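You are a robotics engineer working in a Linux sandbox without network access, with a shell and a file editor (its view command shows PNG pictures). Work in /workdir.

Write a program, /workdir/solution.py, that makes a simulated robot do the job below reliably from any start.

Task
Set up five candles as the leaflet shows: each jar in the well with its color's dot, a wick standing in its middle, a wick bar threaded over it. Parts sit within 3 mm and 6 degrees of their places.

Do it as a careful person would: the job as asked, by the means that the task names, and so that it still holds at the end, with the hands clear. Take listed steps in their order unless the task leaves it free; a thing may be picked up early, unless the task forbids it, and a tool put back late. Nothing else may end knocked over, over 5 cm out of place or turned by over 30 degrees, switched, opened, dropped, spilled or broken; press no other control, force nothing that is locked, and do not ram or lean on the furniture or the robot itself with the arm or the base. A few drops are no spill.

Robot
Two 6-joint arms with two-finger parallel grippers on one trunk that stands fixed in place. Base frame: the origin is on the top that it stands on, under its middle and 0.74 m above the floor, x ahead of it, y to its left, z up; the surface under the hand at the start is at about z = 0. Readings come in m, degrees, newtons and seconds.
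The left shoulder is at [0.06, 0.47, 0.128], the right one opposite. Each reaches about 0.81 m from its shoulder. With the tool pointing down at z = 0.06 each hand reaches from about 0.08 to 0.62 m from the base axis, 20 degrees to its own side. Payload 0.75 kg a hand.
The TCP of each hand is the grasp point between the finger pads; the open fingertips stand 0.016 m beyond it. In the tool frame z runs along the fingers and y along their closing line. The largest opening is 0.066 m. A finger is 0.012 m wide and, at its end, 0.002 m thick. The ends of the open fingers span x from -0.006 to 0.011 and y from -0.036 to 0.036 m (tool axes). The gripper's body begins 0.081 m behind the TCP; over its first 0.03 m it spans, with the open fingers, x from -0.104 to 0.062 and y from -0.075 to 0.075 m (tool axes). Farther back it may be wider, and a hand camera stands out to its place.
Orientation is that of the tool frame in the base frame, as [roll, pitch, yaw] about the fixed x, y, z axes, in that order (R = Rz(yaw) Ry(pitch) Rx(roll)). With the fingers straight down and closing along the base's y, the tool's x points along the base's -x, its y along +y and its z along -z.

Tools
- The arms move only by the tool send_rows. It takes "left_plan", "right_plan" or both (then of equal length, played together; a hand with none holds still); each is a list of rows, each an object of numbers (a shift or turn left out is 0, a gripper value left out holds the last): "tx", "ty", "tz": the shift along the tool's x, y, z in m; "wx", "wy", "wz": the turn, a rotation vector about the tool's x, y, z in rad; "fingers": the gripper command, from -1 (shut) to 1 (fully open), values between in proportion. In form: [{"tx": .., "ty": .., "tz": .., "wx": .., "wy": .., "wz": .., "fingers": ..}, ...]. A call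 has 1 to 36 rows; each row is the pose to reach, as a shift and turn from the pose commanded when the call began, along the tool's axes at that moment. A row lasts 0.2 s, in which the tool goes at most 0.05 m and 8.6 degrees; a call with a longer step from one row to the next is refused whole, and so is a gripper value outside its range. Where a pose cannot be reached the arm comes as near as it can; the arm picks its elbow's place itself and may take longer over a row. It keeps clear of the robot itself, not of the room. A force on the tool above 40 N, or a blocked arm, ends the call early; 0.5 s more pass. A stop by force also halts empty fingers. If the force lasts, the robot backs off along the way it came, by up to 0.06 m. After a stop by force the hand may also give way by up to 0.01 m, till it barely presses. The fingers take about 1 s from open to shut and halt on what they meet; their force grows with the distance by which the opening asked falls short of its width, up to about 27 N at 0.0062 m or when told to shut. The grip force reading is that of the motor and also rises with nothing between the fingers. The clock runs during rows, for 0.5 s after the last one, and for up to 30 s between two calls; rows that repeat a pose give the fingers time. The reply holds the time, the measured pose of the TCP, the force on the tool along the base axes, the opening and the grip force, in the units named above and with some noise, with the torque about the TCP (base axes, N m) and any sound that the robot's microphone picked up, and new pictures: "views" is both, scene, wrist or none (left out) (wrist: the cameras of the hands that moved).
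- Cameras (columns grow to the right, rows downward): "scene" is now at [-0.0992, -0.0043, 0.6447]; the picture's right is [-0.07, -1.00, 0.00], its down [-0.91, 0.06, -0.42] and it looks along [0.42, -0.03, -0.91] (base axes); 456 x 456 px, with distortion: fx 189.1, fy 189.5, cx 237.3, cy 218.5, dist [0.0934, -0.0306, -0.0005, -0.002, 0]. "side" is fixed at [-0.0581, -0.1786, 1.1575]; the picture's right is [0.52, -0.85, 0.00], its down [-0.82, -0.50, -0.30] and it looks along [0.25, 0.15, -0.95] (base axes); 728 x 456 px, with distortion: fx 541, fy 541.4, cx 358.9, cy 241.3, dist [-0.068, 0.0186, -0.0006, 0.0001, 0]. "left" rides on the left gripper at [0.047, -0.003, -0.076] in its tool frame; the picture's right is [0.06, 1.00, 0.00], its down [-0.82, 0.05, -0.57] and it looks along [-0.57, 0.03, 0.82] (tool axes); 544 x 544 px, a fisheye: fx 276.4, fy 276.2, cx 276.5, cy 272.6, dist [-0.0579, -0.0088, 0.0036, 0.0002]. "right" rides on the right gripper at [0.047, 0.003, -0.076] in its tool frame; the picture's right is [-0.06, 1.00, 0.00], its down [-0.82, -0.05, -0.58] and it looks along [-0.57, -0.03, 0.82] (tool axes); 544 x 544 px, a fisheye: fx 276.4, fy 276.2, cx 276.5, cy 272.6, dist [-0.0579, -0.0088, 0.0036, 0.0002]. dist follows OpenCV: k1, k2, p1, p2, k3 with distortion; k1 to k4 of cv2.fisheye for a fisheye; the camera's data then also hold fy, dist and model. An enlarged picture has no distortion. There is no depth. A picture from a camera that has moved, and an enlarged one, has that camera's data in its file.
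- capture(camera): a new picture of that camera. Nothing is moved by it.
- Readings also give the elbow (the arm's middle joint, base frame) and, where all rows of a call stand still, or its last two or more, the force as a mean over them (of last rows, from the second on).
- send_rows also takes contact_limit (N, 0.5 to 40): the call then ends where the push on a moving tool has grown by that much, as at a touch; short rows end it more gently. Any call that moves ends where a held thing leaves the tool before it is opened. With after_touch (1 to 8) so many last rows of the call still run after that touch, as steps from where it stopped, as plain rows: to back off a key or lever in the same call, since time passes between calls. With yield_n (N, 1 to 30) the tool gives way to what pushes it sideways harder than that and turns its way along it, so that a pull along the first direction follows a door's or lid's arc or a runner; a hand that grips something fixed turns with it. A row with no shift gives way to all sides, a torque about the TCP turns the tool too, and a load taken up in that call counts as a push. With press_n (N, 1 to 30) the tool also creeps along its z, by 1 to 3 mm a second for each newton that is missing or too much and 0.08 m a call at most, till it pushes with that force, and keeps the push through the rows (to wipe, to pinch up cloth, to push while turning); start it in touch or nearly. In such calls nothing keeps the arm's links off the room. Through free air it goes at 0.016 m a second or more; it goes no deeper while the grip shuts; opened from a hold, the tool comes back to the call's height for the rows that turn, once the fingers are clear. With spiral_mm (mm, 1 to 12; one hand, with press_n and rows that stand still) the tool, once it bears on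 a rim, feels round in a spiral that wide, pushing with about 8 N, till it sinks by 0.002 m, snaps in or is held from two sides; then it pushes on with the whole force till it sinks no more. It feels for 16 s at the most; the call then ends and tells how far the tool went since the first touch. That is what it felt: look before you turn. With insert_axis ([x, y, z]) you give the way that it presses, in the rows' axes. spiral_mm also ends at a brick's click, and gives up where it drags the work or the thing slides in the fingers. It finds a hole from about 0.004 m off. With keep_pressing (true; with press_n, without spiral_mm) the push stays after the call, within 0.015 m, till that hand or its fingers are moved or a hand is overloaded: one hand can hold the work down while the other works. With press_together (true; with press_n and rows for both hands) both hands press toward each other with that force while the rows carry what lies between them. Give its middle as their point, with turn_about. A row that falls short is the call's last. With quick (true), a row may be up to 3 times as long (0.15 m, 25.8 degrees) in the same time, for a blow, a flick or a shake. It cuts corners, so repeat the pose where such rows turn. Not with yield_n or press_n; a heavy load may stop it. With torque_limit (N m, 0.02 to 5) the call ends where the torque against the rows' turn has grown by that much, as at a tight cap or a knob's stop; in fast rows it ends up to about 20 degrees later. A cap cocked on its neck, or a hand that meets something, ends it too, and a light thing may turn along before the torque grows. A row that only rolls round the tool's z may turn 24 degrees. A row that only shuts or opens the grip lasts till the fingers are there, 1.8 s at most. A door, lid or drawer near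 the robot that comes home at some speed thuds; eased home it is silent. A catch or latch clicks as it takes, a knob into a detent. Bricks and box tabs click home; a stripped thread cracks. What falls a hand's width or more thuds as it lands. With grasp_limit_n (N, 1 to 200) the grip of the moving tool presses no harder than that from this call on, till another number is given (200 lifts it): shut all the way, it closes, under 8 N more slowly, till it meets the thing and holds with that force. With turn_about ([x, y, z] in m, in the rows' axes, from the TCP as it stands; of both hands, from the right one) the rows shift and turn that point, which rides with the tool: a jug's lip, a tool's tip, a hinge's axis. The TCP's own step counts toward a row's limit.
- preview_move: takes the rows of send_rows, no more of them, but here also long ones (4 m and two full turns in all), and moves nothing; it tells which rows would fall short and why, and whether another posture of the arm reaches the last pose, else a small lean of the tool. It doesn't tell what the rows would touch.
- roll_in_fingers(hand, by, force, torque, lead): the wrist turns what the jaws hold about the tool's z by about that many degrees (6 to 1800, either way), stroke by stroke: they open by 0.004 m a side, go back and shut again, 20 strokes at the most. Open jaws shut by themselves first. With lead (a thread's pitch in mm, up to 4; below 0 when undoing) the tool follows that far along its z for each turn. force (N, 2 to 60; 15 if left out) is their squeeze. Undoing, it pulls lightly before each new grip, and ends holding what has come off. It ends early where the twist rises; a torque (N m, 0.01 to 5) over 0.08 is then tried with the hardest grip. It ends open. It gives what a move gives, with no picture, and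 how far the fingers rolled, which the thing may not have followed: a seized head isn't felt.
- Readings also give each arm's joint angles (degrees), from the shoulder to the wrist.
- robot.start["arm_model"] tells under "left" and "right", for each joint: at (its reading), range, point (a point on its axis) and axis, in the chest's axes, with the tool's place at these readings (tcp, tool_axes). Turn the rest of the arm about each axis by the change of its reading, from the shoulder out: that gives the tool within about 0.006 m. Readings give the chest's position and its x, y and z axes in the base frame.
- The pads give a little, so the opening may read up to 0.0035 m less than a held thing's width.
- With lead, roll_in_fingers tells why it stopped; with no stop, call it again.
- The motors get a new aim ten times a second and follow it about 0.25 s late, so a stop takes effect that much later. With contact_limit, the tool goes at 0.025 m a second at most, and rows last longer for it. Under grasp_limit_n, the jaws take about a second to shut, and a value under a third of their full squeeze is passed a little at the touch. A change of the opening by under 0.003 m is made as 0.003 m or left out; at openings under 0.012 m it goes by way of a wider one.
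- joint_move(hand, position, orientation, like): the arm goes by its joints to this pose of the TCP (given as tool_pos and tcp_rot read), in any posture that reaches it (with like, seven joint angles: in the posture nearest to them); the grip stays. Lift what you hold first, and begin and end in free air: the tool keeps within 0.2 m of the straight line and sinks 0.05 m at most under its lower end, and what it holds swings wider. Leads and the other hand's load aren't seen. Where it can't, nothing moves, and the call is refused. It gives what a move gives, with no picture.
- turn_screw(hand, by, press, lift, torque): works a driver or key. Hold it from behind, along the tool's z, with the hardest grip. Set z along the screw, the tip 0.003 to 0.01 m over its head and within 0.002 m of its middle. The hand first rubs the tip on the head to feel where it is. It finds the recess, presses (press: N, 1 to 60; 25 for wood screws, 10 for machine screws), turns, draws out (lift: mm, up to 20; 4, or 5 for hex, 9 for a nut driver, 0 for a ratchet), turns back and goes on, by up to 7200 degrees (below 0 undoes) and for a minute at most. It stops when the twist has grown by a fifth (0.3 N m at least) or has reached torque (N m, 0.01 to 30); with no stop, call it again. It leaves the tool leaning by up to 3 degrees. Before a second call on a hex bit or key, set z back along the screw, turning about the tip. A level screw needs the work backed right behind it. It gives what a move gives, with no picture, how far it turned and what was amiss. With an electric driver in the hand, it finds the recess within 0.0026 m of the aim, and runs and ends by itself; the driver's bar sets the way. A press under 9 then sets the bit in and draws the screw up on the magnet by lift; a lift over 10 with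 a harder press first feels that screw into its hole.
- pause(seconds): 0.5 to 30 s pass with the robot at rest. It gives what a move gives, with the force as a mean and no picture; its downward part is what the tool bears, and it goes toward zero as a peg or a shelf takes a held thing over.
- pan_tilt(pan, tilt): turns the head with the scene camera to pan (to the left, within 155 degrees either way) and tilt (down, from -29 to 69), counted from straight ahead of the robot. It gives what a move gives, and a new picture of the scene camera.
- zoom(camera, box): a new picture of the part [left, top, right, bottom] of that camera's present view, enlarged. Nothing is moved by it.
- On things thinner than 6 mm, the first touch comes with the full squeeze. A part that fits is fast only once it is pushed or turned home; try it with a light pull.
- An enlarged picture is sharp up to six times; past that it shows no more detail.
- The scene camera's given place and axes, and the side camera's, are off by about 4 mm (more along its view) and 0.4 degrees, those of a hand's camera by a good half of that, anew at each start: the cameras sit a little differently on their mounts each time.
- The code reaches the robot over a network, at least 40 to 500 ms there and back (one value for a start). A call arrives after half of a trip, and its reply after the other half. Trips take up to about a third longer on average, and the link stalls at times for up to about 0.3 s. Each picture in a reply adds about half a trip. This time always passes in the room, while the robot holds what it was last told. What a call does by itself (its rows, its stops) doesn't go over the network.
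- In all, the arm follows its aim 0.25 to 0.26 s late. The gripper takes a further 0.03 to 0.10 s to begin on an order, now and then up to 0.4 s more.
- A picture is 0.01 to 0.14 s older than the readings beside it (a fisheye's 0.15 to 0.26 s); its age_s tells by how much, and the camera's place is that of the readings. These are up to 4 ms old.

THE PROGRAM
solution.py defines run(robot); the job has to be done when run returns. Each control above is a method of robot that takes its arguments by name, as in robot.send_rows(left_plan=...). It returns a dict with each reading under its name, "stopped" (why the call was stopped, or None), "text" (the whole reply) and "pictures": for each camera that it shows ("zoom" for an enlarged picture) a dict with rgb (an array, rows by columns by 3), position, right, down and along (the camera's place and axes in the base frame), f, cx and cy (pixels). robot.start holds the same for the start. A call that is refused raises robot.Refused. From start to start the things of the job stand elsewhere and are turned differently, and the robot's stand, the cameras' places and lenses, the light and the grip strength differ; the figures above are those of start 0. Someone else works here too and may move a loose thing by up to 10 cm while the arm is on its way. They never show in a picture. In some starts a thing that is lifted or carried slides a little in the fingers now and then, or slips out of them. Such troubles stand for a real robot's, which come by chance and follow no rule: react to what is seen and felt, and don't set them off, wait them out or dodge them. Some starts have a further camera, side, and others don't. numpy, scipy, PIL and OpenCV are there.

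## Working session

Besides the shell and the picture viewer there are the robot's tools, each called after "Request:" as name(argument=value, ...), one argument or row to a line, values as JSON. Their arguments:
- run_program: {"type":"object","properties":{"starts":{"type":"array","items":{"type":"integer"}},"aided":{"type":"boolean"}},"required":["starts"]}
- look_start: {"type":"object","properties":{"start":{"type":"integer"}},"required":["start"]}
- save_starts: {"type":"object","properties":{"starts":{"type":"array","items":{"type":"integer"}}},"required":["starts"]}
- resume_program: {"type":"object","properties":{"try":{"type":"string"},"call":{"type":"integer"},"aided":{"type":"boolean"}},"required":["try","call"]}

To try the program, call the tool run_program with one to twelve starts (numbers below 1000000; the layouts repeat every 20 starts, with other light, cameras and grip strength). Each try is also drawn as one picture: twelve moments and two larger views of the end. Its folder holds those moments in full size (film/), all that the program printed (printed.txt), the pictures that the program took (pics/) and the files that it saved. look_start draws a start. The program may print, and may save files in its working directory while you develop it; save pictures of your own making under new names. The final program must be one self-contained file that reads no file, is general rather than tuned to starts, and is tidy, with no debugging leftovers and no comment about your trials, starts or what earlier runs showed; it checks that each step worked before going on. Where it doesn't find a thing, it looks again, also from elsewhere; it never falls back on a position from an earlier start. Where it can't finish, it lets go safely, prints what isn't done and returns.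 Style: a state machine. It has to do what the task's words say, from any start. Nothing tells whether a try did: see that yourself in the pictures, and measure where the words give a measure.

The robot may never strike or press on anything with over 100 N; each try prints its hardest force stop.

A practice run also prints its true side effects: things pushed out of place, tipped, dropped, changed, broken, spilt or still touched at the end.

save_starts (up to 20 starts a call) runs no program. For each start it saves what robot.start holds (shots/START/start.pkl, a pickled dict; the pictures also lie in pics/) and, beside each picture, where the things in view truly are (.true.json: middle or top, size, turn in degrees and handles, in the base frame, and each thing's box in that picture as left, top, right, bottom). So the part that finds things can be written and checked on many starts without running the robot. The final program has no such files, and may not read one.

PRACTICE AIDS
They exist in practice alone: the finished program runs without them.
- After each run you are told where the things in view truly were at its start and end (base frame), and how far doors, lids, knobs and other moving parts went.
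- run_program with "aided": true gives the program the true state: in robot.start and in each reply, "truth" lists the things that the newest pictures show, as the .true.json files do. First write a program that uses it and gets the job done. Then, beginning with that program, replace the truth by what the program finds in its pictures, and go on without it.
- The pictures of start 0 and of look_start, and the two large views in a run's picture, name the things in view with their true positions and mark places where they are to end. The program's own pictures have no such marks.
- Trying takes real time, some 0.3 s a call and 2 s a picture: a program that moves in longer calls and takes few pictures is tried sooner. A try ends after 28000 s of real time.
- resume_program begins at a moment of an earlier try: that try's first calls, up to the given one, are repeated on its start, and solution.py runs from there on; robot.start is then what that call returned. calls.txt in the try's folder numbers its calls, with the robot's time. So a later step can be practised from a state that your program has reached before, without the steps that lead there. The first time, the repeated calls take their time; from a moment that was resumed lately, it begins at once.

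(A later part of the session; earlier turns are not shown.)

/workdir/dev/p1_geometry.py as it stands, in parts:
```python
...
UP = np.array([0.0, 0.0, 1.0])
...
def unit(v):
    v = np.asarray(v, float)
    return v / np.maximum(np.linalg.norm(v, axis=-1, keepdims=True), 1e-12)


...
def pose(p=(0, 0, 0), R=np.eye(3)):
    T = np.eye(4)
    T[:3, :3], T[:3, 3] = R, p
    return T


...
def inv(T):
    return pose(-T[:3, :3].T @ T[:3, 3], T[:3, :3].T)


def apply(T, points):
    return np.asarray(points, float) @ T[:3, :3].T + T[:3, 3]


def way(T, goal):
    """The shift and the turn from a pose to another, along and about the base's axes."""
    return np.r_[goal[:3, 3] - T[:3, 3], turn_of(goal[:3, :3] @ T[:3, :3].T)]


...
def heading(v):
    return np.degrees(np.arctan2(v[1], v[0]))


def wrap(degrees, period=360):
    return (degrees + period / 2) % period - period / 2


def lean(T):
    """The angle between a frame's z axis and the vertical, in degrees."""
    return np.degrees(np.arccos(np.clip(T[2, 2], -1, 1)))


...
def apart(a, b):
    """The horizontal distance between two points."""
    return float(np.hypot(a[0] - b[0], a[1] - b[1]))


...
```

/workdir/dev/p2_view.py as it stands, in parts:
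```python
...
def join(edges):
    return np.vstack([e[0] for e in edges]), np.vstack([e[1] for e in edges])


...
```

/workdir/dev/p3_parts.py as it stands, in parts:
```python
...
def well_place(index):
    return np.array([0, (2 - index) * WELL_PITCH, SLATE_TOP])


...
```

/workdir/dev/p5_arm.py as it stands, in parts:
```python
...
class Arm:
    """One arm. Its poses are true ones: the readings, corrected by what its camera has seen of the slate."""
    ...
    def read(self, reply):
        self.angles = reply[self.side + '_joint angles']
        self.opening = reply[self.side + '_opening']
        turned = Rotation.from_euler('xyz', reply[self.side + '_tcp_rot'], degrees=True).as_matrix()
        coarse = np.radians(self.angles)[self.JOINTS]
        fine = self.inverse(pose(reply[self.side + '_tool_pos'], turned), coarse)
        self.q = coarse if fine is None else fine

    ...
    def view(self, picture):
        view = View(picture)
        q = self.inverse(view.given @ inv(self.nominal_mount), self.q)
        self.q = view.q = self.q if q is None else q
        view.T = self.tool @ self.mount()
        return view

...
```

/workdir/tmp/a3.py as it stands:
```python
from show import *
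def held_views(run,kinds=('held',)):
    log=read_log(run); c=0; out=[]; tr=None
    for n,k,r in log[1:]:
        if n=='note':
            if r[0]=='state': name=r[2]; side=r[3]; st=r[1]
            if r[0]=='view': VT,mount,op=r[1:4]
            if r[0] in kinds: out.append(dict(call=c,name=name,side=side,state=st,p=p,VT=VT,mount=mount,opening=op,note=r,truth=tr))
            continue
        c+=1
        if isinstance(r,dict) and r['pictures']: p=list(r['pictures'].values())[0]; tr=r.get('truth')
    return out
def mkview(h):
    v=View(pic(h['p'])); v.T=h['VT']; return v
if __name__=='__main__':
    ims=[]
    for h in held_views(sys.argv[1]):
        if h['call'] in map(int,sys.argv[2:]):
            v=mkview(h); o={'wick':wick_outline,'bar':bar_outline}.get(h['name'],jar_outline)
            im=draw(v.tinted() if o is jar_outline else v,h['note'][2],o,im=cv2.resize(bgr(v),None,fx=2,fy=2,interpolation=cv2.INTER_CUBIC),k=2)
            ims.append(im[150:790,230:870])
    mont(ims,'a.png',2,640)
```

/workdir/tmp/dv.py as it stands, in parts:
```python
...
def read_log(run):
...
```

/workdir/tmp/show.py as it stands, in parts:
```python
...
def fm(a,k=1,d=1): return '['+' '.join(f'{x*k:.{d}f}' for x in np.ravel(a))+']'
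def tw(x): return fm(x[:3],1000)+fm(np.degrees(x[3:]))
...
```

View /workdir/tmp/a.png

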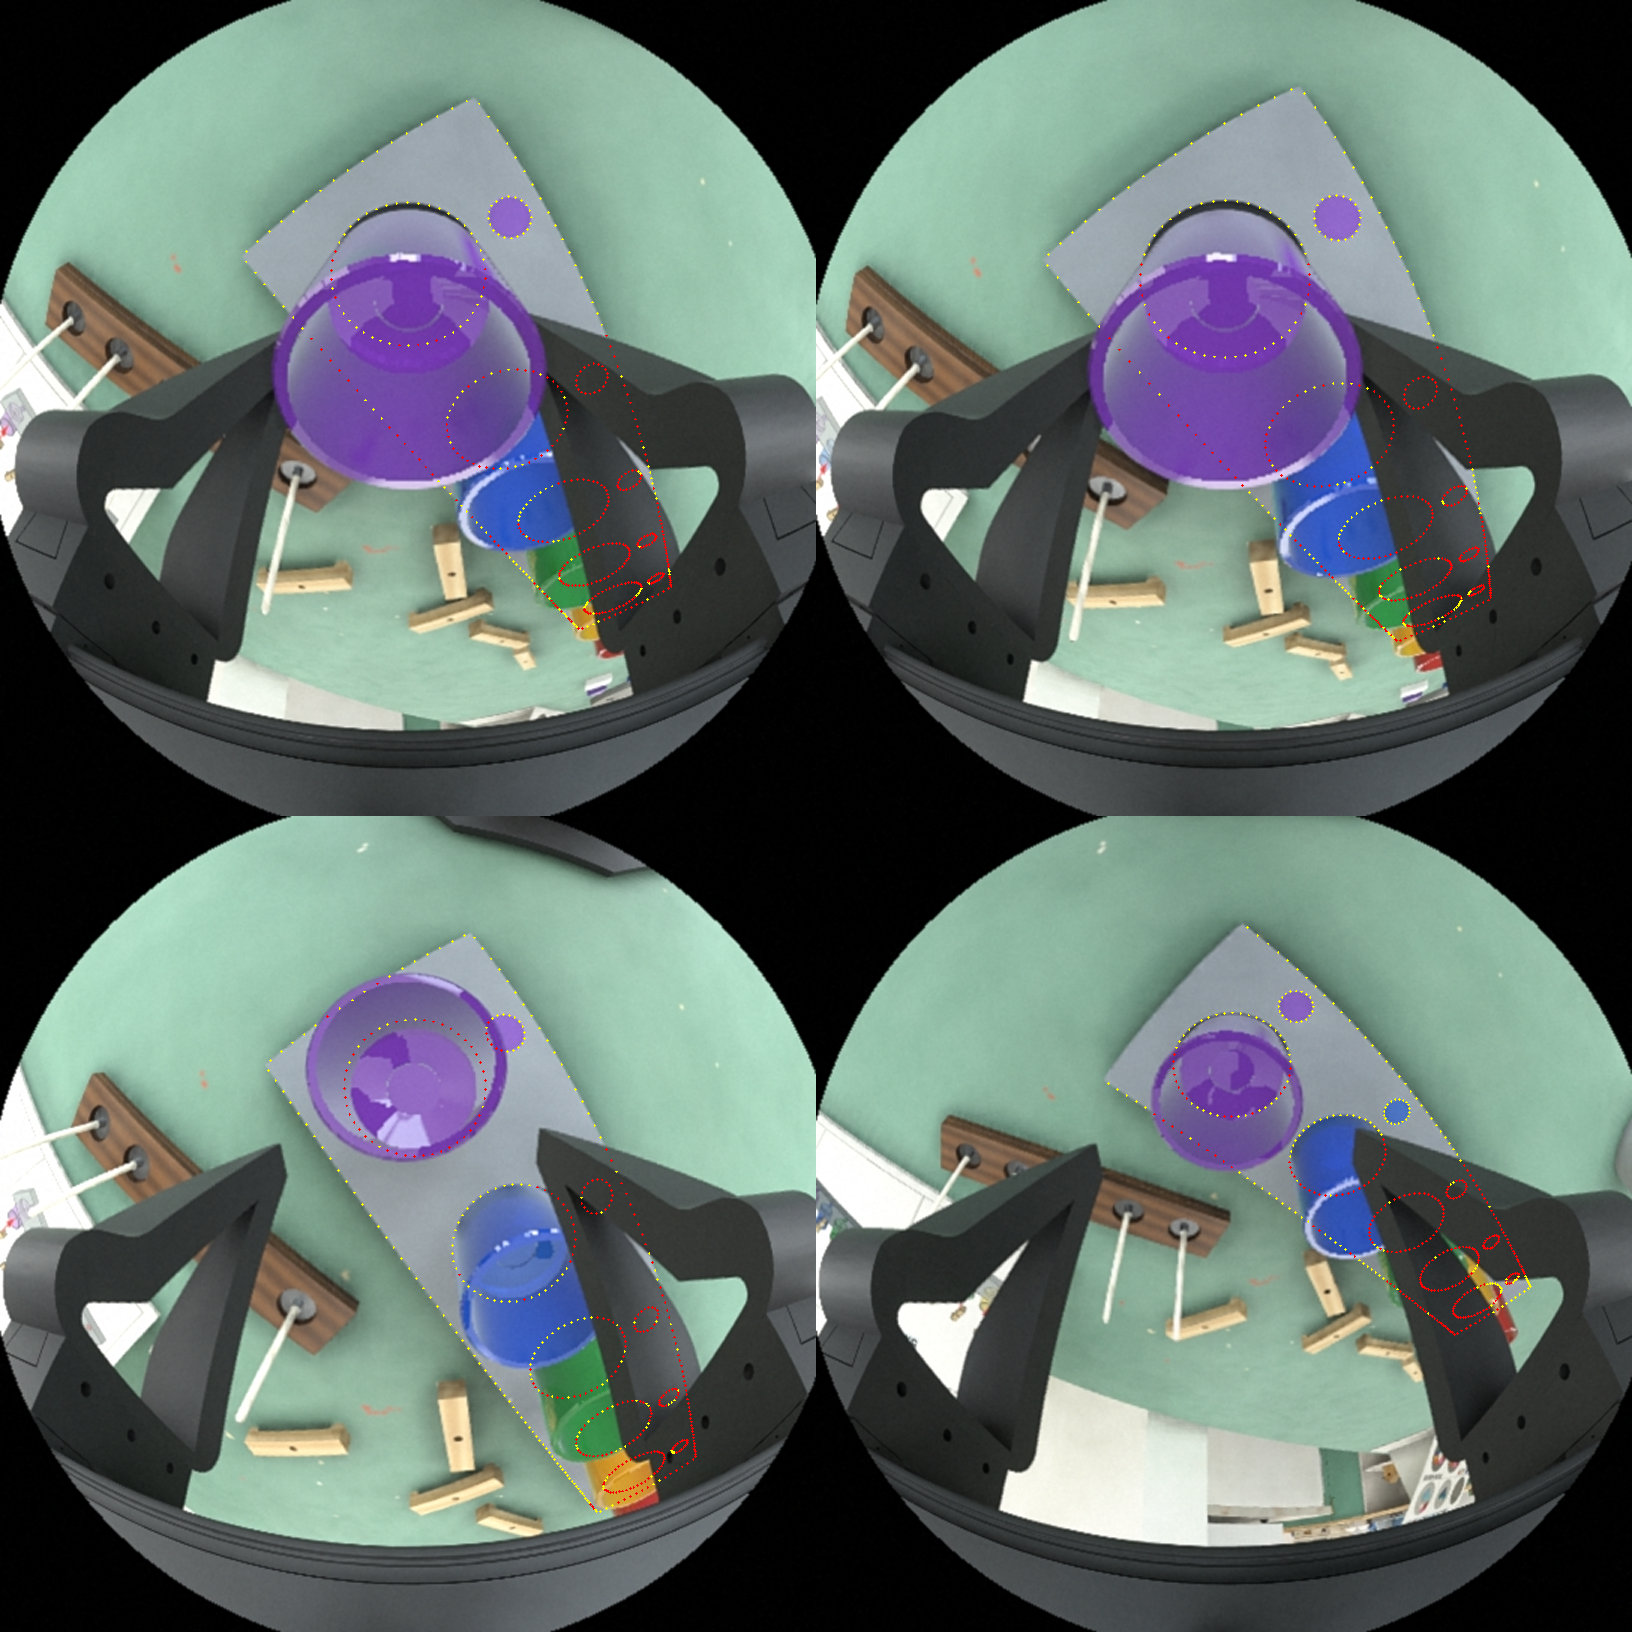

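```bash
cd /workdir/tmp; cat > a15.py <<'E'
from a3 import *
rows=[]
for run in sorted(sum([glob.glob(f'/workdir/runs/{a}*') for a in sys.argv[1:]],[])):
    name=run.split('/')[-1]; log=read_log(name)
    slate=[r[1] for n,k,r in log if n=='note' and r[0]=='survey'][0]
    ts=[t for n,k,r in log if isinstance(r,dict) for t in (r.get('truth') or []) if 'slate' in t['name']][0]
    off=np.array(ts['centre'])+(0.006,0,-0.009)-slate[:3,3]
    c=0; cur=None
    for n,k,r in log[1:]:
        if n!='note':
            c+=1
            if isinstance(r,dict) and r['pictures']: tr=r.get('truth')
            continue
        if r[0]=='state':
            if cur and 'd1' in cur: cur['ok']=r[1]=='release'; rows.append(cur)
            cur=dict(run=name[-2:],call=c,name=r[2],side=r[3],well=r[4]) if r[1]=='insert_jar' else None
        elif cur is not None:
            if r[0]=='view': VT,mount=r[1:3]
            if r[0]=='held' and 'd0' not in cur:
                t=[t for t in tr if t['name'].startswith(cur['name'].split()[0])]
                sh=np.array([0.06,0.47*(1 if cur['side']=='left' else -1),0]); e=unit((r[2][:3,3]-sh)*(1,1,0)); cur['B']=np.array([e,np.cross(UP,e),UP]); cur['r']=apart(r[2][:3,3],sh)
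                cur['bias']=cur['B']@(apply(r[2],0.031*UP)+off-t[0]['centre']) if t else np.full(3,np.nan)
                tool=VT@inv(mount); cur['tilt']=180-lean(tool); cur['yaw']=wrap(heading(-tool[:3,0])-heading(e))
                cur['pos']=cur['B']@(r[2][:3,3]-apply(slate,well_place(cur['well'])))
            if r[0]=='align': cur['al']=cur['B']@r[1][:3]
            if r[0]=='down': cur['d%d'%r[1]]=cur['B']@r[2][:3]; cur['l%d'%r[1]]=np.degrees(r[3]); cur['w%d'%r[1]]=cur['B']@np.degrees(r[2][3:])
if __name__=='__main__':
  for x in rows:
    if not x['ok'] or x['w1'][1]**2>4: print(x['run'],x['call'],x['side'][0],x['well'],f"r{x['r']*1000:.0f} t{x['tilt']:.0f} y{x['yaw']:.0f}",'bias',fm(x['bias'],1000),'pos',fm(x['pos'],1000),'d0',fm(x['d0'],1000),'d1',fm(x['d1'],1000),f"w{x['w1'][1]:.1f}",x['ok'])
  for ok in (True,False):
    X=[x for x in rows if x['ok']==ok]; print(ok,len(X))
    for k in ('bias','pos','al','d0','d1'): A=np.array([x[k] for x in X])*1000; print('  ',k,np.nanmean(A,0),np.nanstd(A,0))
E
python3 a15.py 026
```

```text
31 74 r 1 r400 t1 y-0 bias [-0.4 -0.3 -0.4] pos [0.9 0.4 2.6] d0 [1.4 -0.0 9.1] d1 [1.3 0.2 8.0] w-0.4 False
31 110 r 2 r331 t9 y7 bias [-0.4 0.4 -0.3] pos [0.9 0.2 3.7] d0 [1.5 -0.2 8.3] d1 [1.3 -0.0 5.0] w-6.2 False
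32 52 r 0 r569 t9 y5 bias [-0.8 0.1 0.1] pos [1.1 0.4 3.1] d0 [1.7 -0.5 9.0] d1 [1.4 -0.1 8.4] w-0.5 False
32 72 r 0 r569 t9 y6 bias [-0.4 0.9 -0.3] pos [0.5 0.7 2.7] d0 [0.1 0.2 8.1] d1 [0.1 0.2 7.8] w0.0 False
32 79 r 0 r569 t9 y6 bias [-1.1 0.4 -0.7] pos [0.9 0.7 3.3] d0 [1.4 0.1 8.8] d1 [1.7 0.2 8.7] w-0.4 False
32 123 r 1 r493 t0 y-6 bias [-0.5 0.5 -0.0] pos [0.4 0.7 2.0] d0 [0.1 0.4 8.3] d1 [0.0 -0.1 7.6] w-0.2 False
32 210 r 3 r351 t0 y5 bias [-0.0 -0.3 0.4] pos [1.6 0.3 3.4] d0 [0.3 -0.3 8.6] d1 [0.1 -0.4 7.7] w-0.2 False
32 273 r 4 r287 t1 y15 bias [-0.2 -0.7 -0.5] pos [1.5 0.4 3.5] d0 [0.1 -0.3 8.5] d1 [0.1 -0.1 7.8] w-0.4 False
33 223 r 3 r345 t1 y5 bias [0.0 -0.3 0.1] pos [0.9 0.5 3.2] d0 [1.6 0.3 8.4] d1 [0.5 0.2 3.7] w-8.3 False
34 150 r 3 r280 t1 y2 bias [-0.4 0.1 -0.4] pos [1.3 -0.6 3.6] d0 [2.0 -1.3 9.5] d1 [2.4 0.6 5.2] w-7.4 False
36 52 r 0 r521 t0 y-8 bias [-0.2 -0.1 0.1] pos [0.6 0.5 3.1] d0 [0.7 0.0 8.5] d1 [0.7 0.2 8.2] w-0.1 False
36 95 r 1 r446 t0 y-3 bias [-0.0 -0.3 0.4] pos [0.6 0.3 2.4] d0 [1.4 -0.8 9.1] d1 [1.0 -0.1 7.6] w-0.6 False
36 206 r 4 r251 t1 y22 bias [-0.7 -0.3 0.3] pos [1.3 0.5 3.3] d0 [-0.5 -1.0 8.0] d1 [1.7 0.3 5.3] w-6.2 False
36 218 r 4 r252 t7 y22 bias [-1.0 -0.1 -0.2] pos [2.0 0.1 2.8] d0 [1.7 -0.1 9.0] d1 [-0.6 -0.6 3.5] w-6.4 False
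36 227 r 4 r252 t15 y22 bias [-1.5 -0.3 0.3] pos [2.3 0.7 3.3] d0 [-0.8 -0.6 7.1] d1 [-3.2 -1.8 2.9] w-3.3 True
37 168 r 3 r310 t0 y10 bias [-0.8 -0.1 0.4] pos [2.2 1.1 3.4] d0 [3.6 -0.0 9.2] d1 [3.5 0.7 6.7] w-7.9 False
38 82 r 1 r484 t0 y3 bias [-0.5 -0.1 0.2] pos [0.5 -0.0 2.2] d0 [1.4 0.9 8.0] d1 [0.8 -0.0 5.4] w-4.3 False
38 168 r 3 r332 t19 y-3 bias [-0.7 -0.5 -0.9] pos [1.0 -0.3 3.1] d0 [1.7 0.0 8.9] d1 [2.0 0.8 7.8] w-0.8 False
38 235 r 4 r263 t10 y5 bias [-0.6 -0.6 -0.1] pos [2.0 -0.8 3.9] d0 [-0.4 0.6 7.1] d1 [1.1 0.1 3.6] w-9.1 False
39 50 r 0 r558 t10 y1 bias [-0.3 -0.0 -0.4] pos [0.5 0.7 2.6] d0 [1.0 0.5 7.7] d1 [1.1 0.4 7.5] w-0.2 False
40 48 r 0 r608 t20 y0 bias [-1.1 1.0 -0.1] pos [0.4 -0.8 2.9] d0 [1.7 -0.2 8.2] d1 [1.7 0.0 7.7] w-0.4 False
40 196 l 3 r619 t21 y1 bias [-0.1 0.5 -0.4] pos [0.5 -1.2 4.6] d0 [2.0 -0.1 7.4] d1 [1.0 -0.5 7.3] w-1.2 False
40 217 l 3 r619 t21 y1 bias [-0.6 1.1 -0.8] pos [0.3 -1.7 4.2] d0 [-0.2 0.0 7.6] d1 [0.0 -0.1 4.6] w-0.2 False
40 247 l 3 r619 t18 y1 bias [-0.3 1.0 -0.6] pos [0.3 -0.8 4.4] d0 [1.2 1.0 10.0] d1 [2.6 0.8 8.2] w-0.3 False
43 117 l 2 r542 t9 y-1 bias [-1.0 0.0 -0.6] pos [0.9 0.2 3.4] d0 [3.0 -0.4 9.0] d1 [3.3 -0.2 8.7] w-0.8 False
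43 129 l 2 r543 t8 y-1 bias [-0.5 0.0 -0.6] pos [1.5 0.4 2.4] d0 [0.1 0.2 8.8] d1 [0.1 0.1 8.0] w-0.3 False
43 139 l 2 r543 t8 y-1 bias [-0.6 -0.1 -0.4] pos [1.4 0.3 3.6] d0 [3.2 -0.0 9.3] d1 [3.7 -0.6 8.6] w-0.8 False
43 158 l 2 r543 t7 y-1 bias [-1.0 0.3 0.2] pos [2.0 0.2 4.2] d0 [4.4 0.2 9.6] d1 [4.1 0.4 9.0] w-1.0 False
43 179 l 2 r543 t6 y-0 bias [-0.5 0.2 -0.4] pos [1.5 0.4 3.6] d0 [2.9 -0.6 9.2] d1 [3.1 -0.3 9.1] w-1.0 False
43 214 r 2 r447 t20 y5 bias [0.2 -0.1 -0.1] pos [1.5 -0.7 2.9] d0 [0.3 -1.1 8.3] d1 [0.3 -0.3 7.5] w-0.1 False
43 226 r 2 r447 t20 y5 bias [0.1 0.0 -0.6] pos [1.0 0.2 2.4] d0 [2.0 0.9 9.2] d1 [2.2 0.9 8.6] w-0.7 False
43 236 r 2 r448 t20 y5 bias [-0.2 -0.3 -0.1] pos [1.5 0.3 2.9] d0 [2.1 0.8 9.0] d1 [3.5 1.0 8.6] w-0.7 False
43 244 r 2 r447 t20 y5 bias [-0.7 -0.5 -0.2] pos [1.3 -0.8 2.8] d0 [0.2 -0.4 7.6] d1 [0.6 -0.2 7.1] w-0.1 False
43 253 r 2 r447 t21 y5 bias [-0.6 0.1 -0.6] pos [1.4 -0.2 3.4] d0 [1.6 -0.2 8.4] d1 [1.1 -0.3 7.6] w-0.2 False
43 297 l 3 r622 t20 y1 bias [0.4 0.0 -0.2] pos [1.3 0.5 1.8] d0 [-0.4 0.3 7.9] d1 [0.9 0.0 7.7] w-0.2 False
43 325 l 3 r622 t20 y1 bias [0.1 0.2 -1.0] pos [1.1 0.7 4.0] d0 [2.3 0.1 8.8] d1 [2.2 -0.8 8.3] w-0.6 False
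43 337 l 3 r622 t20 y1 bias [0.1 0.0 -0.9] pos [1.1 0.6 4.1] d0 [2.1 0.5 8.9] d1 [2.0 0.3 8.7] w-0.7 False
43 433 r 2 r448 t0 y5 bias [-0.7 0.2 -0.3] pos [1.6 0.0 2.7] d0 [2.1 0.5 8.9] d1 [1.8 0.4 8.2] w-0.5 False
True 61
   bias [-0.44 -0.02 -0.22] [0.51 0.45 0.33]
   pos [1.15 0.01 3.18] [0.81 0.43 1.06]
   al [ 0.04 -0.01  0.32] [0.52 0.43 1.06]
   d0 [-0.57 -0.02  6.19] [0.99 0.53 1.45]
   d1 [-0.08 -0.12 -0.43] [0.7  0.47 0.64]
False 37
   bias [-0.44  0.06 -0.27] [0.38 0.44 0.37]
   pos [1.11 0.09 3.19] [0.51 0.61 0.67]
   al [-0.09 -0.09  0.31] [0.45 0.61 0.67]
   d0 [1.39 0.   8.6 ] [1.16 0.54 0.63]
   d1 [1.47 0.08 7.27] [1.18 0.43 1.57]
```

```bash
cd /workdir/tmp; cat > a16.py <<'E'
from a15 import *
for x in rows: x['xc']=(x['pos'][0]-x['pos'][2]*0.108/x['r'])*1000; x['yc']=x['pos'][1]*1000; x['ok2']=x['ok'] and x['d0'][2]<0.0075
rows.sort(key=lambda x:x['xc'])
for part in np.array_split(np.arange(len(rows)),7):
    X=[rows[i] for i in part]; print(f"xc {X[0]['xc']:.1f}..{X[-1]['xc']:.1f}",' '.join(f"{x['yc']:.1f}"+('+' if x['ok2'] else '~' if x['ok'] else 'F') for x in X))
for x in rows[:12]: print(x['run'],x['call'],f"r{x['r']*1000:.0f} xc{x['xc']:.1f}",'bias',fm(x['bias'],1000),'pos',fm(x['pos'],1000),'d0',fm(x['d0'],1000),'d1',fm(x['d1'],1000),fm(x['l0'],1,2),x['ok'])
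E
python3 a16.py 025 026
```

```text
xc -1.3..-0.3 0.1~ -0.0+ -1.2~ -0.8F 0.2+ -0.4+ -0.0+ -1.7F -0.4+ -0.2+ 0.5+ 0.2F -1.2F -0.0~ 0.3~
xc -0.3..-0.1 0.7+ -1.0~ -0.4+ -0.4~ 0.2~ -0.8F -0.6F 0.2+ 0.4~ 0.2+ 0.0+ 0.5F -0.4~ 0.5F 0.7F
xc -0.1..0.2 -0.3+ 0.6+ 0.5F 0.3~ -0.6~ 0.7F 0.7F -0.0F -0.3F 0.3~ 0.3F -0.6+ 0.0~ 0.4F 0.2F
xc 0.2..0.4 0.4F -0.0+ -0.2+ 0.3~ 0.3~ 0.7F 0.9+ 0.0+ 0.1+ -0.0+ 0.7+ -0.8F 0.6F 0.2F -0.1+
xc 0.4..0.6 0.7+ -0.1+ -0.0+ 0.7F -0.4+ 0.4F -0.0+ -0.2+ -0.0+ 0.3F -0.7~ -0.2F -0.6~ 0.3+ 0.2+
xc 0.6..0.8 0.1+ -0.1+ -0.8F -0.7+ 0.3F 0.7+ 0.4F 0.1F -0.7F -0.0+ 0.0+ 0.1+ 0.3F 0.0+
xc 0.8..1.1 0.5+ 0.4+ 0.7+ -0.5+ 0.4F 0.0F 1.1F 0.2+ -0.7+ 0.5F -0.1+ 0.2+ 0.2+ 0.2F
39 118 r588 xc-1.3 bias [-0.8 0.1 -0.5] pos [-0.8 0.1 2.5] d0 [-0.6 -0.4 8.7] d1 [-1.9 -0.5 -0.7] [0.06 -0.54 -0.16 0.21 -0.08 -0.03] True
38 123 r580 xc-1.2 bias [-0.6 -0.2 -0.7] pos [-0.5 -0.0 3.3] d0 [0.9 -0.3 5.5] d1 [-0.9 -1.0 -0.6] [0.08 -0.53 -0.75 0.16 0.45 -0.12] True
40 268 r619 xc-0.6 bias [-0.4 0.6 -0.2] pos [0.2 -1.2 4.8] d0 [0.4 0.7 9.1] d1 [1.2 -0.1 1.0] [-0.01 -0.23 -1.14 -0.07 0.55 0.19] True
40 247 r619 xc-0.5 bias [-0.3 1.0 -0.6] pos [0.3 -0.8 4.4] d0 [1.2 1.0 10.0] d1 [2.6 0.8 8.2] [-0.02 -0.53 -0.76 -0.10 0.06 0.21] False
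44 102 r342 xc-0.5 bias [-0.5 0.4 -0.0] pos [0.8 0.2 4.0] d0 [-1.3 -0.1 6.9] d1 [0.5 -0.7 -0.9] [0.09 0.10 -0.34 -0.23 -0.02 0.35] True
38 49 r562 xc-0.5 bias [-0.2 0.0 0.1] pos [-0.1 -0.4 2.1] d0 [-1.1 0.9 4.7] d1 [0.0 -0.0 -0.6] [0.17 -0.55 -0.32 -0.26 0.13 0.37] True
44 50 r483 xc-0.5 bias [0.6 -1.3 -0.0] pos [-0.0 -0.0 2.0] d0 [-1.1 -0.4 3.7] d1 [-0.4 -0.7 -0.2] [-0.01 -0.48 -0.30 -0.17 0.01 0.05] True
40 217 r619 xc-0.5 bias [-0.6 1.1 -0.8] pos [0.3 -1.7 4.2] d0 [-0.2 0.0 7.6] d1 [0.0 -0.1 4.6] [-0.11 -0.48 -0.65 0.22 0.11 -0.05] False
35 107 r608 xc-0.4 bias [-0.9 -0.2 0.3] pos [-0.0 -0.4 2.3] d0 [-0.5 0.5 5.5] d1 [-0.1 -0.7 -0.7] [0.07 -0.49 -0.36 0.23 0.06 -0.26] True
33 69 r564 xc-0.4 bias [-0.9 -0.2 0.1] pos [0.4 -0.2 4.1] d0 [-0.6 -1.3 5.7] d1 [-0.2 0.1 -0.8] [0.04 -0.45 -0.20 -0.22 0.00 0.09] True
36 66 r521 xc-0.4 bias [-0.2 -0.3 0.3] pos [0.3 0.5 3.3] d0 [-0.9 -0.1 4.2] d1 [0.6 0.1 -0.3] [-0.13 -0.38 -0.62 0.02 0.07 -0.08] True
31 110 r331 xc-0.3 bias [-0.4 0.4 -0.3] pos [0.9 0.2 3.7] d0 [1.5 -0.2 8.3] d1 [1.3 -0.0 5.0] [-0.12 0.27 -0.40 0.05 0.24 -0.17] False
```

```bash
cd /workdir/tmp; cat > a17.py <<'E'
from a3 import *
rows=[]
for run in sorted(sum([glob.glob(f'/workdir/runs/{a}*') for a in sys.argv[2:]],[])):
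    name=run.split('/')[-1]; log=read_log(name); c=0; sents=[]; st=None
    for n,k,r in log[1:]:
        if n!='note': c+=1; continue
        if r[0]=='state': st=r[1]; well=r[4]
        if r[0]=='sent': sents.append(r)
        if r[0]=='down' and r[1]==0 and st==sys.argv[1]:
            p,a,b=sents[-3:]
            rows.append(dict(run=name[-2:],call=c,well=well,dq=np.degrees(b[3]-a[3]),da=np.degrees(b[2]-a[2]),l0=np.degrees(a[2]-a[3]),l1=np.degrees(b[2]-b[3]),pq=np.degrees(a[3]-p[3]),z=r[2][2]*1000))
if __name__=='__main__':
  for x in rows[:46]: print(x['run'],x['call'],x['well'],f"z{x['z']:.1f}",'dq',fm(x['dq'],1,2),'daim',fm(x['da'][1:3],1,2),'lag0',fm(x['l0'][[1,2,4]],1,2),'lag1',fm(x['l1'][[1,2,4]],1,2))
E
python3 a17.py insert_jar 026_start31 026_start32 026_start43
```

```text
31 55 0 z7.5 dq [0.05 0.38 -0.06 0.12 -0.14 -0.28] daim [1.74 -0.01] lag0 [-1.44 -0.45 -0.16] lag1 [-0.08 -0.40 -0.02]
31 80 1 z9.1 dq [0.10 0.38 0.00 -0.33 -0.25 0.65] daim [1.93 -0.00] lag0 [-1.29 -0.27 -0.27] lag1 [0.27 -0.27 -0.02]
31 89 1 z5.8 dq [-0.16 0.86 -0.04 0.12 0.17 -0.32] daim [1.95 -0.08] lag0 [-1.25 -0.34 0.31] lag1 [-0.15 -0.38 0.14]
31 118 2 z8.3 dq [-0.09 0.83 -0.05 0.02 -0.47 0.19] daim [2.05 -0.02] lag0 [-0.94 -0.43 -0.22] lag1 [0.27 -0.40 0.24]
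31 128 2 z6.4 dq [-0.05 0.91 0.14 0.17 0.17 -0.26] daim [2.05 -0.02] lag0 [-1.08 -0.34 0.32] lag1 [0.06 -0.50 0.15]
31 151 3 z5.9 dq [-0.30 1.68 0.04 0.61 -0.23 -1.19] daim [1.57 -0.35] lag0 [0.14 -0.03 -0.18] lag1 [0.04 -0.42 0.05]
31 203 4 z5.1 dq [0.18 1.92 -0.08 -0.23 0.17 0.42] daim [2.56 -0.07] lag0 [-0.66 -0.38 0.52] lag1 [-0.02 -0.38 0.34]
32 70 0 z9.0 dq [-0.05 0.34 0.01 0.00 -0.35 -0.04] daim [0.82 -0.47] lag0 [-0.63 0.04 -0.43] lag1 [-0.15 -0.45 -0.08]
32 77 0 z8.1 dq [-0.07 0.46 -0.13 0.08 -0.03 -0.09] daim [1.92 -0.10] lag0 [-1.70 -0.46 -0.18] lag1 [-0.25 -0.42 -0.15]
32 85 0 z8.8 dq [0.02 0.50 -0.20 -0.01 -0.20 0.03] daim [1.01 -0.81] lag0 [-0.94 0.16 -0.46] lag1 [-0.43 -0.45 -0.26]
32 98 0 z5.8 dq [0.05 0.61 0.15 -0.17 -0.07 -0.01] daim [1.80 -0.16] lag0 [-1.97 -0.10 -0.19] lag1 [-0.78 -0.41 -0.12]
32 130 1 z8.3 dq [0.05 0.45 -0.16 -0.07 0.03 0.06] daim [1.88 -0.09] lag0 [-1.55 -0.20 -0.29] lag1 [-0.12 -0.13 -0.32]
32 139 1 z3.5 dq [0.05 0.91 0.02 -0.07 0.17 -0.25] daim [1.91 -0.07] lag0 [-1.51 -0.31 -0.00] lag1 [-0.51 -0.39 -0.18]
32 165 2 z6.3 dq [-0.02 0.72 0.01 0.20 0.26 -0.19] daim [1.85 -0.05] lag0 [-1.17 -0.29 0.09] lag1 [-0.04 -0.36 -0.17]
32 217 3 z8.6 dq [-0.07 0.67 0.01 0.06 -0.06 0.21] daim [2.07 0.02] lag0 [-1.02 -0.32 0.06] lag1 [0.38 -0.32 0.13]
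32 231 3 z4.1 dq [-0.20 1.50 -0.03 -0.04 0.13 -0.18] daim [2.22 -0.02] lag0 [-0.94 -0.41 0.24] lag1 [-0.22 -0.39 0.11]
32 278 4 z8.5 dq [0.04 0.80 0.14 -0.07 -0.33 0.19] daim [1.70 -0.63] lag0 [-0.18 0.34 -0.58] lag1 [0.72 -0.43 -0.25]
32 285 4 z5.4 dq [0.19 1.30 0.03 -0.26 -0.03 0.33] daim [2.26 -0.02] lag0 [-0.89 -0.33 0.16] lag1 [0.07 -0.38 0.19]
43 71 0 z6.9 dq [-0.01 0.37 0.20 0.06 0.23 -0.07] daim [1.81 -0.15] lag0 [-1.85 -0.42 0.27] lag1 [-0.41 -0.78 0.05]
43 98 1 z4.0 dq [0.01 0.70 0.04 0.04 -0.03 0.01] daim [1.87 -0.23] lag0 [-1.66 -0.26 0.03] lag1 [-0.50 -0.54 0.06]
43 127 2 z9.0 dq [0.08 0.31 0.15 -0.12 -0.97 0.18] daim [2.21 -0.48] lag0 [-1.62 -0.18 -0.70] lag1 [0.28 -0.81 0.27]
43 137 2 z8.8 dq [-0.06 0.44 -0.32 0.09 0.27 0.12] daim [2.14 -0.55] lag0 [-1.58 -0.31 0.04] lag1 [0.12 -0.55 -0.23]
43 156 2 z9.3 dq [0.04 0.66 -0.54 -0.10 -0.22 -0.03] daim [2.22 -0.49] lag0 [-1.54 -0.40 -0.43] lag1 [0.02 -0.35 -0.21]
43 177 2 z9.6 dq [0.02 0.70 -0.50 -0.11 -0.50 0.13] daim [2.27 -0.57] lag0 [-1.54 -0.35 -0.48] lag1 [0.03 -0.41 0.02]
43 186 2 z9.2 dq [0.13 0.45 -0.13 -0.09 -0.51 -0.07] daim [2.17 -0.51] lag0 [-1.58 -0.33 -0.50] lag1 [0.14 -0.71 0.01]
43 224 2 z8.3 dq [-0.13 0.47 -0.03 0.16 -0.03 -0.37] daim [1.81 -0.05] lag0 [-1.27 -0.33 -0.14] lag1 [0.07 -0.34 -0.12]
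43 234 2 z9.2 dq [-0.06 0.37 -0.03 0.39 -0.49 -0.34] daim [1.76 -0.12] lag0 [-1.22 -0.38 -0.49] lag1 [0.17 -0.46 0.00]
43 242 2 z9.0 dq [0.03 0.41 0.00 0.11 -0.50 0.05] daim [1.76 -0.09] lag0 [-1.24 -0.35 -0.44] lag1 [0.11 -0.44 0.06]
43 249 2 z7.6 dq [0.01 0.55 -0.00 0.13 -0.12 -0.02] daim [1.77 -0.02] lag0 [-1.28 -0.37 -0.06] lag1 [-0.07 -0.38 0.06]
43 264 2 z8.4 dq [-0.09 0.63 -0.13 0.25 -0.27 -0.20] daim [1.83 -0.10] lag0 [-1.25 -0.35 -0.44] lag1 [-0.04 -0.32 -0.17]
43 323 3 z7.9 dq [0.02 0.44 -0.41 0.01 0.46 0.04] daim [1.66 -0.35] lag0 [-1.84 -0.47 0.23] lag1 [-0.61 -0.42 -0.23]
43 335 3 z8.8 dq [0.01 0.44 0.01 -0.04 -0.66 0.10] daim [2.03 -0.46] lag0 [-1.82 -0.32 -0.48] lag1 [-0.23 -0.79 0.18]
43 345 3 z8.9 dq [0.03 0.39 0.11 -0.12 -0.69 0.06] daim [2.14 -0.59] lag0 [-1.82 -0.22 -0.50] lag1 [-0.07 -0.92 0.19]
43 358 3 z4.8 dq [-0.00 0.70 -0.29 0.03 0.19 -0.00] daim [1.86 -0.26] lag0 [-1.79 -0.87 0.31] lag1 [-0.63 -0.84 0.12]
43 416 4 z5.2 dq [-0.00 1.59 0.05 -0.07 0.25 -0.38] daim [2.45 -0.04] lag0 [-0.94 -0.39 0.34] lag1 [-0.08 -0.48 0.08]
43 439 2 z8.9 dq [0.16 0.36 -0.08 -0.20 -0.39 0.35] daim [2.01 -0.20] lag0 [-1.35 -0.39 -0.20] lag1 [0.30 -0.51 0.19]
43 457 2 z4.2 dq [0.00 1.18 0.02 0.01 0.02 0.00] daim [2.19 -0.02] lag0 [-1.29 -0.51 0.20] lag1 [-0.28 -0.55 0.18]
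```

```bash
cd /workdir/tmp; cat > a18.py <<'E'
from a3 import *
name=sys.argv[1]; log=read_log(name); lo,hi=int(sys.argv[2]),int(sys.argv[3]); side=sys.argv[4]
class R:
    start=log[0][2]
    def capture(s,camera):
        return {'pictures':{camera:pic([r for n,k,r in log[1:] if n=='capture' and k['camera']==camera][0]['pictures'][camera])}}
arm=Arm(R(),side); c=0
for n,k,r in log[1:]:
    if n=='note':
        if lo<=c<=hi and r[0]=='sent': print('     aim',fm(np.degrees(r[2]),1,2))
        continue
    c+=1
    if lo<=c<=hi and isinstance(r,dict):
        arm.read(r); s=f"{c} {n[:4]} t{r['t']:.1f} "+fm(np.array(r[side+'_joint angles'])[Arm.JOINTS])+' tool'+fm(np.degrees(arm.q),1,2)+fm(r[side+'_tool_pos'],1000)
        if side in r['pictures']:
            arm.view(pic(r['pictures'][side])); s+=' cam'+fm(np.degrees(arm.q),1,2)
        print(s)
E
python3 a18.py 026_start43 121 137 left
```

```text
121 send t217.9 [72.7 35.0 68.4 2.3 68.5 -0.4] tool[72.70 34.98 68.39 2.29 68.46 -0.39][213.8 -48.8 72.6]
     aim [72.61 34.38 68.82 2.45 67.95 -0.47]
122 send t219.1 [72.6 35.0 68.4 2.5 68.7 -0.6] tool[72.54 35.03 68.32 2.53 68.69 -0.63][214.4 -48.1 72.5]
     aim [72.61 33.44 68.06 2.45 68.74 -0.47]
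123 send t220.2 [72.6 35.0 68.3 2.5 69.0 -0.6] tool[72.54 35.03 68.25 2.52 69.06 -0.62][214.1 -47.2 72.7]
     aim [72.71 33.48 67.98 2.45 68.74 -0.47]
124 send t221.4 [72.6 35.0 68.3 2.5 69.0 -0.5] tool[72.56 35.00 68.27 2.52 68.97 -0.60][214.0 -47.5 72.9]
     aim [72.74 33.48 67.91 2.45 68.44 -0.47]
125 send t222.6 [72.6 35.0 68.2 2.5 69.0 -0.5] tool[72.64 35.08 68.11 2.51 69.05 -0.51][213.4 -48.1 73.0]
     aim [72.76 33.46 67.93 2.45 68.35 -0.47]Traceback (most recent call last):
  File "/workdir/tmp/a18.py", line 14, in <module>
    arm.read(r); s=f"{c} {n[:4]} t{r['t']:.1f} "+fm(np.array(r[side+'_joint angles'])[Arm.JOINTS])+' tool'+fm(np.degrees(arm.q),1,2)+fm(r[side+'_tool_pos'],1000)
    ~~~~~~~~^^^
  File "prog", line 650, in read
KeyError: 'left_joint angles'
```

```bash
cd /workdir/tmp; sed -i "s/        arm.read(r); s=f.*/        s=f'{c} {n[:4]} '\n        if side+'_opening' in r: arm.read(r); s+=f\"t{r['t']:.1f} \"+fm(np.array(r[side+'_joint angles'])[Arm.JOINTS])+' tool'+fm(np.degrees(arm.q),1,2)+fm(r[side+'_tool_pos'],1000)/" a18.py; python3 a18.py 026_start43 125 140 left
```

```text
125 send t222.6 [72.6 35.0 68.2 2.5 69.0 -0.5] tool[72.64 35.08 68.11 2.51 69.05 -0.51][213.4 -48.1 73.0]
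     aim [72.76 33.46 67.93 2.45 68.35 -0.47]
126 capt  cam[72.57 35.25 67.79 2.57 69.22 -0.61]
127 send t224.8 [72.7 35.4 68.2 2.4 68.1 -0.4] tool[72.72 35.39 68.26 2.38 68.08 -0.32][213.8 -50.4 69.7]
     aim [72.76 35.67 67.45 2.45 68.35 -0.47]
128 send t226.8 [72.7 34.7 69.7 2.4 66.5 -1.0] tool[72.71 34.68 69.67 2.40 66.50 -0.99][213.8 -49.9 69.3]
     aim [72.78 32.33 70.10 2.08 66.08 -0.86]
129 send t228.5 [72.8 34.2 68.3 2.1 69.6 -0.7] tool[72.78 34.12 68.37 2.02 69.54 -0.67][213.0 -46.0 80.2]
     aim [72.81 31.41 67.42 2.07 69.53 -0.46]
130 capt  cam[72.69 34.40 67.90 2.16 69.82 -0.84]
131 send t230.6 [72.8 36.0 66.7 2.1 70.3 -0.7] tool[72.75 35.91 66.81 2.12 70.23 -0.71][213.9 -49.1 71.8]
     aim [72.83 35.47 65.97 2.49 70.35 -0.50]
132 send t231.8 [72.9 36.0 66.7 2.2 70.4 -0.5] tool[72.89 36.00 66.65 2.20 70.49 -0.60][212.3 -49.3 71.7]
     aim [72.94 34.34 66.45 2.49 70.52 -0.50]
133 send t232.9 [72.9 36.0 66.7 2.2 70.6 -0.4] tool[72.88 35.98 66.66 2.28 70.59 -0.43][212.0 -49.0 71.8]
     aim [72.64 34.43 66.30 2.49 70.66 -0.50]
134 send t234.1 [72.8 36.0 66.7 2.3 70.6 -0.4] tool[72.80 35.98 66.66 2.28 70.59 -0.41][212.7 -48.8 71.8]
     aim [72.56 34.42 66.30 2.49 70.66 -0.50]
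135 send t235.2 [72.7 36.0 66.6 2.3 70.6 -0.4] tool[72.70 36.00 66.61 2.28 70.62 -0.41][213.7 -48.6 71.9]
     aim [72.53 34.42 66.30 2.49 70.66 -0.50]
136 capt  cam[72.63 36.27 66.10 2.35 70.89 -0.48]
137 send t237.5 [72.6 36.4 66.4 2.4 70.8 -0.4] tool[72.63 36.44 66.29 2.37 70.90 -0.29][214.0 -48.6 69.4]
     aim [72.53 36.55 65.75 2.49 70.66 -0.50]
138 send t239.2 [72.7 35.4 68.5 2.2 68.6 -0.8] tool[72.76 35.38 68.41 2.14 68.65 -0.77][213.4 -47.7 68.6]
     aim [72.79 33.19 68.47 2.16 67.92 -0.89]
139 send t241.0 [72.7 35.3 66.4 2.5 71.3 -0.7] tool[72.63 35.27 66.36 2.52 71.32 -0.73][213.4 -48.1 79.9]
     aim [72.50 32.30 65.71 2.56 71.35 -0.48]
140 capt  cam[72.58 35.54 65.93 2.56 71.48 -0.80]
```

```bash
cd /workdir/tmp; cat > a19.py <<'E'
from a3 import *
def TP(r,s): return pose(r[s+'_tool_pos'],Rotation.from_euler('xyz',r[s+'_tcp_rot'],degrees=True).as_matrix())
def CP(p): return pose(p['position'],Rotation.from_matrix(np.column_stack([p['right'],p['down'],p['along']])).as_matrix())
for run in sorted(sum([glob.glob(f'/workdir/runs/{a}*') for a in sys.argv[1:]],[])):
    name=run.split('/')[-1]; log=read_log(name)
    for s in ('left','right'):
        last=log[0][2]; Ms=[]
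        M0=inv(TP(last,s))@CP(last['pictures'][s])
        for n,k,r in log[1:]:
            if isinstance(r,dict):
                if s+'_opening' in r: last=r
                if s in r['pictures']: Ms.append(inv(TP(last,s))@CP(r['pictures'][s]))
        D=np.array([way(M0,M) for M in Ms]); med=np.median(D[1:],0)
        print(name[-2:],s[0],'start',tw(-med),'first',tw(D[0]-med),'sd',tw(1.48*np.median(np.abs(D[1:]-med),0)))
E
python3 a19.py 026
```

```text
31 l start [0.2 0.4 0.4][-0.0 0.1 -0.0] first [0.2 0.4 0.4][-0.0 0.1 -0.0] sd [0.4 0.3 0.3][0.1 0.1 0.0]
31 r start [-0.1 -0.1 0.2][0.1 -0.0 -0.0] first [-0.0 0.0 0.2][0.0 -0.0 -0.0] sd [0.2 0.2 0.1][0.1 0.1 0.0]
32 l start [0.4 -0.8 -0.2][-0.1 0.1 0.0] first [0.4 -0.8 -0.2][-0.1 0.1 0.0] sd [0.2 0.4 0.2][0.0 0.0 0.0]
32 r start [0.2 -0.2 -0.2][0.1 0.0 -0.0] first [0.2 -0.2 -0.2][0.1 0.0 -0.0] sd [0.2 0.2 0.2][0.1 0.0 0.0]
33 l start [0.4 -0.7 0.2][-0.1 -0.0 -0.0] first [0.4 -0.7 0.2][-0.1 -0.0 -0.0] sd [0.2 0.6 0.1][0.1 0.0 0.0]
33 r start [-0.5 -0.2 -0.1][0.1 0.1 -0.0] first [-0.5 -0.2 -0.1][0.1 0.1 -0.0] sd [0.2 0.2 0.2][0.0 0.1 0.1]
34 l start [0.0 -0.1 -0.0][0.1 0.1 -0.0] first [0.0 -0.1 -0.0][0.1 0.1 -0.0] sd [0.4 0.6 0.2][0.0 0.0 0.0]
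34 r start [-0.1 -0.2 -0.1][-0.0 -0.1 0.0] first [0.0 -0.1 -0.1][-0.1 -0.0 0.0] sd [0.2 0.2 0.2][0.0 0.0 0.0]
35 l start [0.0 0.6 0.0][0.1 -0.1 0.0] first [0.0 0.6 0.0][0.1 -0.1 0.0] sd [0.2 0.5 0.2][0.1 0.0 0.0]
35 r start [0.2 0.2 -0.0][-0.0 -0.0 0.0] first [0.2 0.2 -0.0][-0.0 -0.0 0.0] sd [0.2 0.2 0.2][0.0 0.0 0.0]
36 l start [0.3 -0.3 -0.0][0.0 -0.0 0.0] first [0.3 -0.3 -0.0][0.0 -0.0 0.0] sd [0.6 0.6 0.2][0.1 0.0 0.0]
36 r start [0.1 -0.2 -0.4][0.0 -0.0 -0.0] first [0.1 -0.2 -0.4][0.0 -0.0 -0.0] sd [0.2 0.2 0.2][0.0 0.0 0.0]
37 l start [-0.7 -1.0 0.1][0.0 -0.0 0.0] first [-0.7 -1.0 0.1][-0.0 -0.0 0.0] sd [0.5 0.4 0.1][0.1 0.0 0.0]
37 r start [-0.1 -0.4 0.1][-0.1 -0.0 -0.0] first [-0.1 -0.6 0.1][0.0 -0.0 -0.0] sd [0.2 0.2 0.2][0.0 0.0 0.0]
38 l start [-0.8 0.0 0.2][-0.0 -0.0 -0.1] first [-0.8 0.0 0.2][-0.0 -0.0 -0.1] sd [0.8 0.3 0.2][0.0 0.1 0.0]
38 r start [-0.3 0.3 -0.1][-0.1 0.1 -0.0] first [-0.3 0.3 -0.1][-0.1 0.1 -0.0] sd [0.2 0.1 0.2][0.1 0.0 0.0]
39 l start [-0.6 0.1 0.2][-0.0 -0.1 -0.0] first [-0.6 0.1 0.2][-0.0 -0.1 -0.0] sd [0.7 0.2 0.2][0.0 0.0 0.0]
39 r start [-0.5 -0.3 -0.2][-0.1 0.1 0.1] first [-0.5 -0.3 -0.2][-0.1 0.1 0.1] sd [0.2 0.2 0.2][0.0 0.0 0.0]
40 l start [-0.5 0.9 0.4][-0.0 -0.1 0.0] first [-0.5 0.9 0.4][-0.0 -0.1 0.0] sd [0.3 0.4 0.3][0.0 0.1 0.0]
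40 r start [0.1 0.3 0.1][-0.1 0.0 -0.0] first [-0.0 0.3 0.1][-0.1 0.0 -0.0] sd [0.2 0.2 0.2][0.0 0.0 0.0]
43 l start [0.9 -0.4 0.0][-0.1 -0.0 -0.0] first [0.9 -0.4 0.0][-0.1 -0.0 -0.0] sd [0.4 0.2 0.2][0.1 0.1 0.0]
43 r start [0.5 0.2 0.0][-0.0 0.1 0.0] first [0.5 0.2 0.0][-0.0 0.1 0.0] sd [0.2 0.2 0.2][0.0 0.0 0.0]
44 l start [-0.2 -0.7 0.1][-0.0 -0.1 -0.0] first [-0.2 -0.7 0.2][-0.0 -0.0 -0.0] sd [0.3 0.3 0.1][0.0 0.0 0.0]
44 r start [-0.1 -0.3 -0.2][0.0 0.0 -0.0] first [-0.3 -0.3 0.0][0.0 -0.0 -0.0] sd [0.2 0.2 0.2][0.0 0.0 0.0]
```

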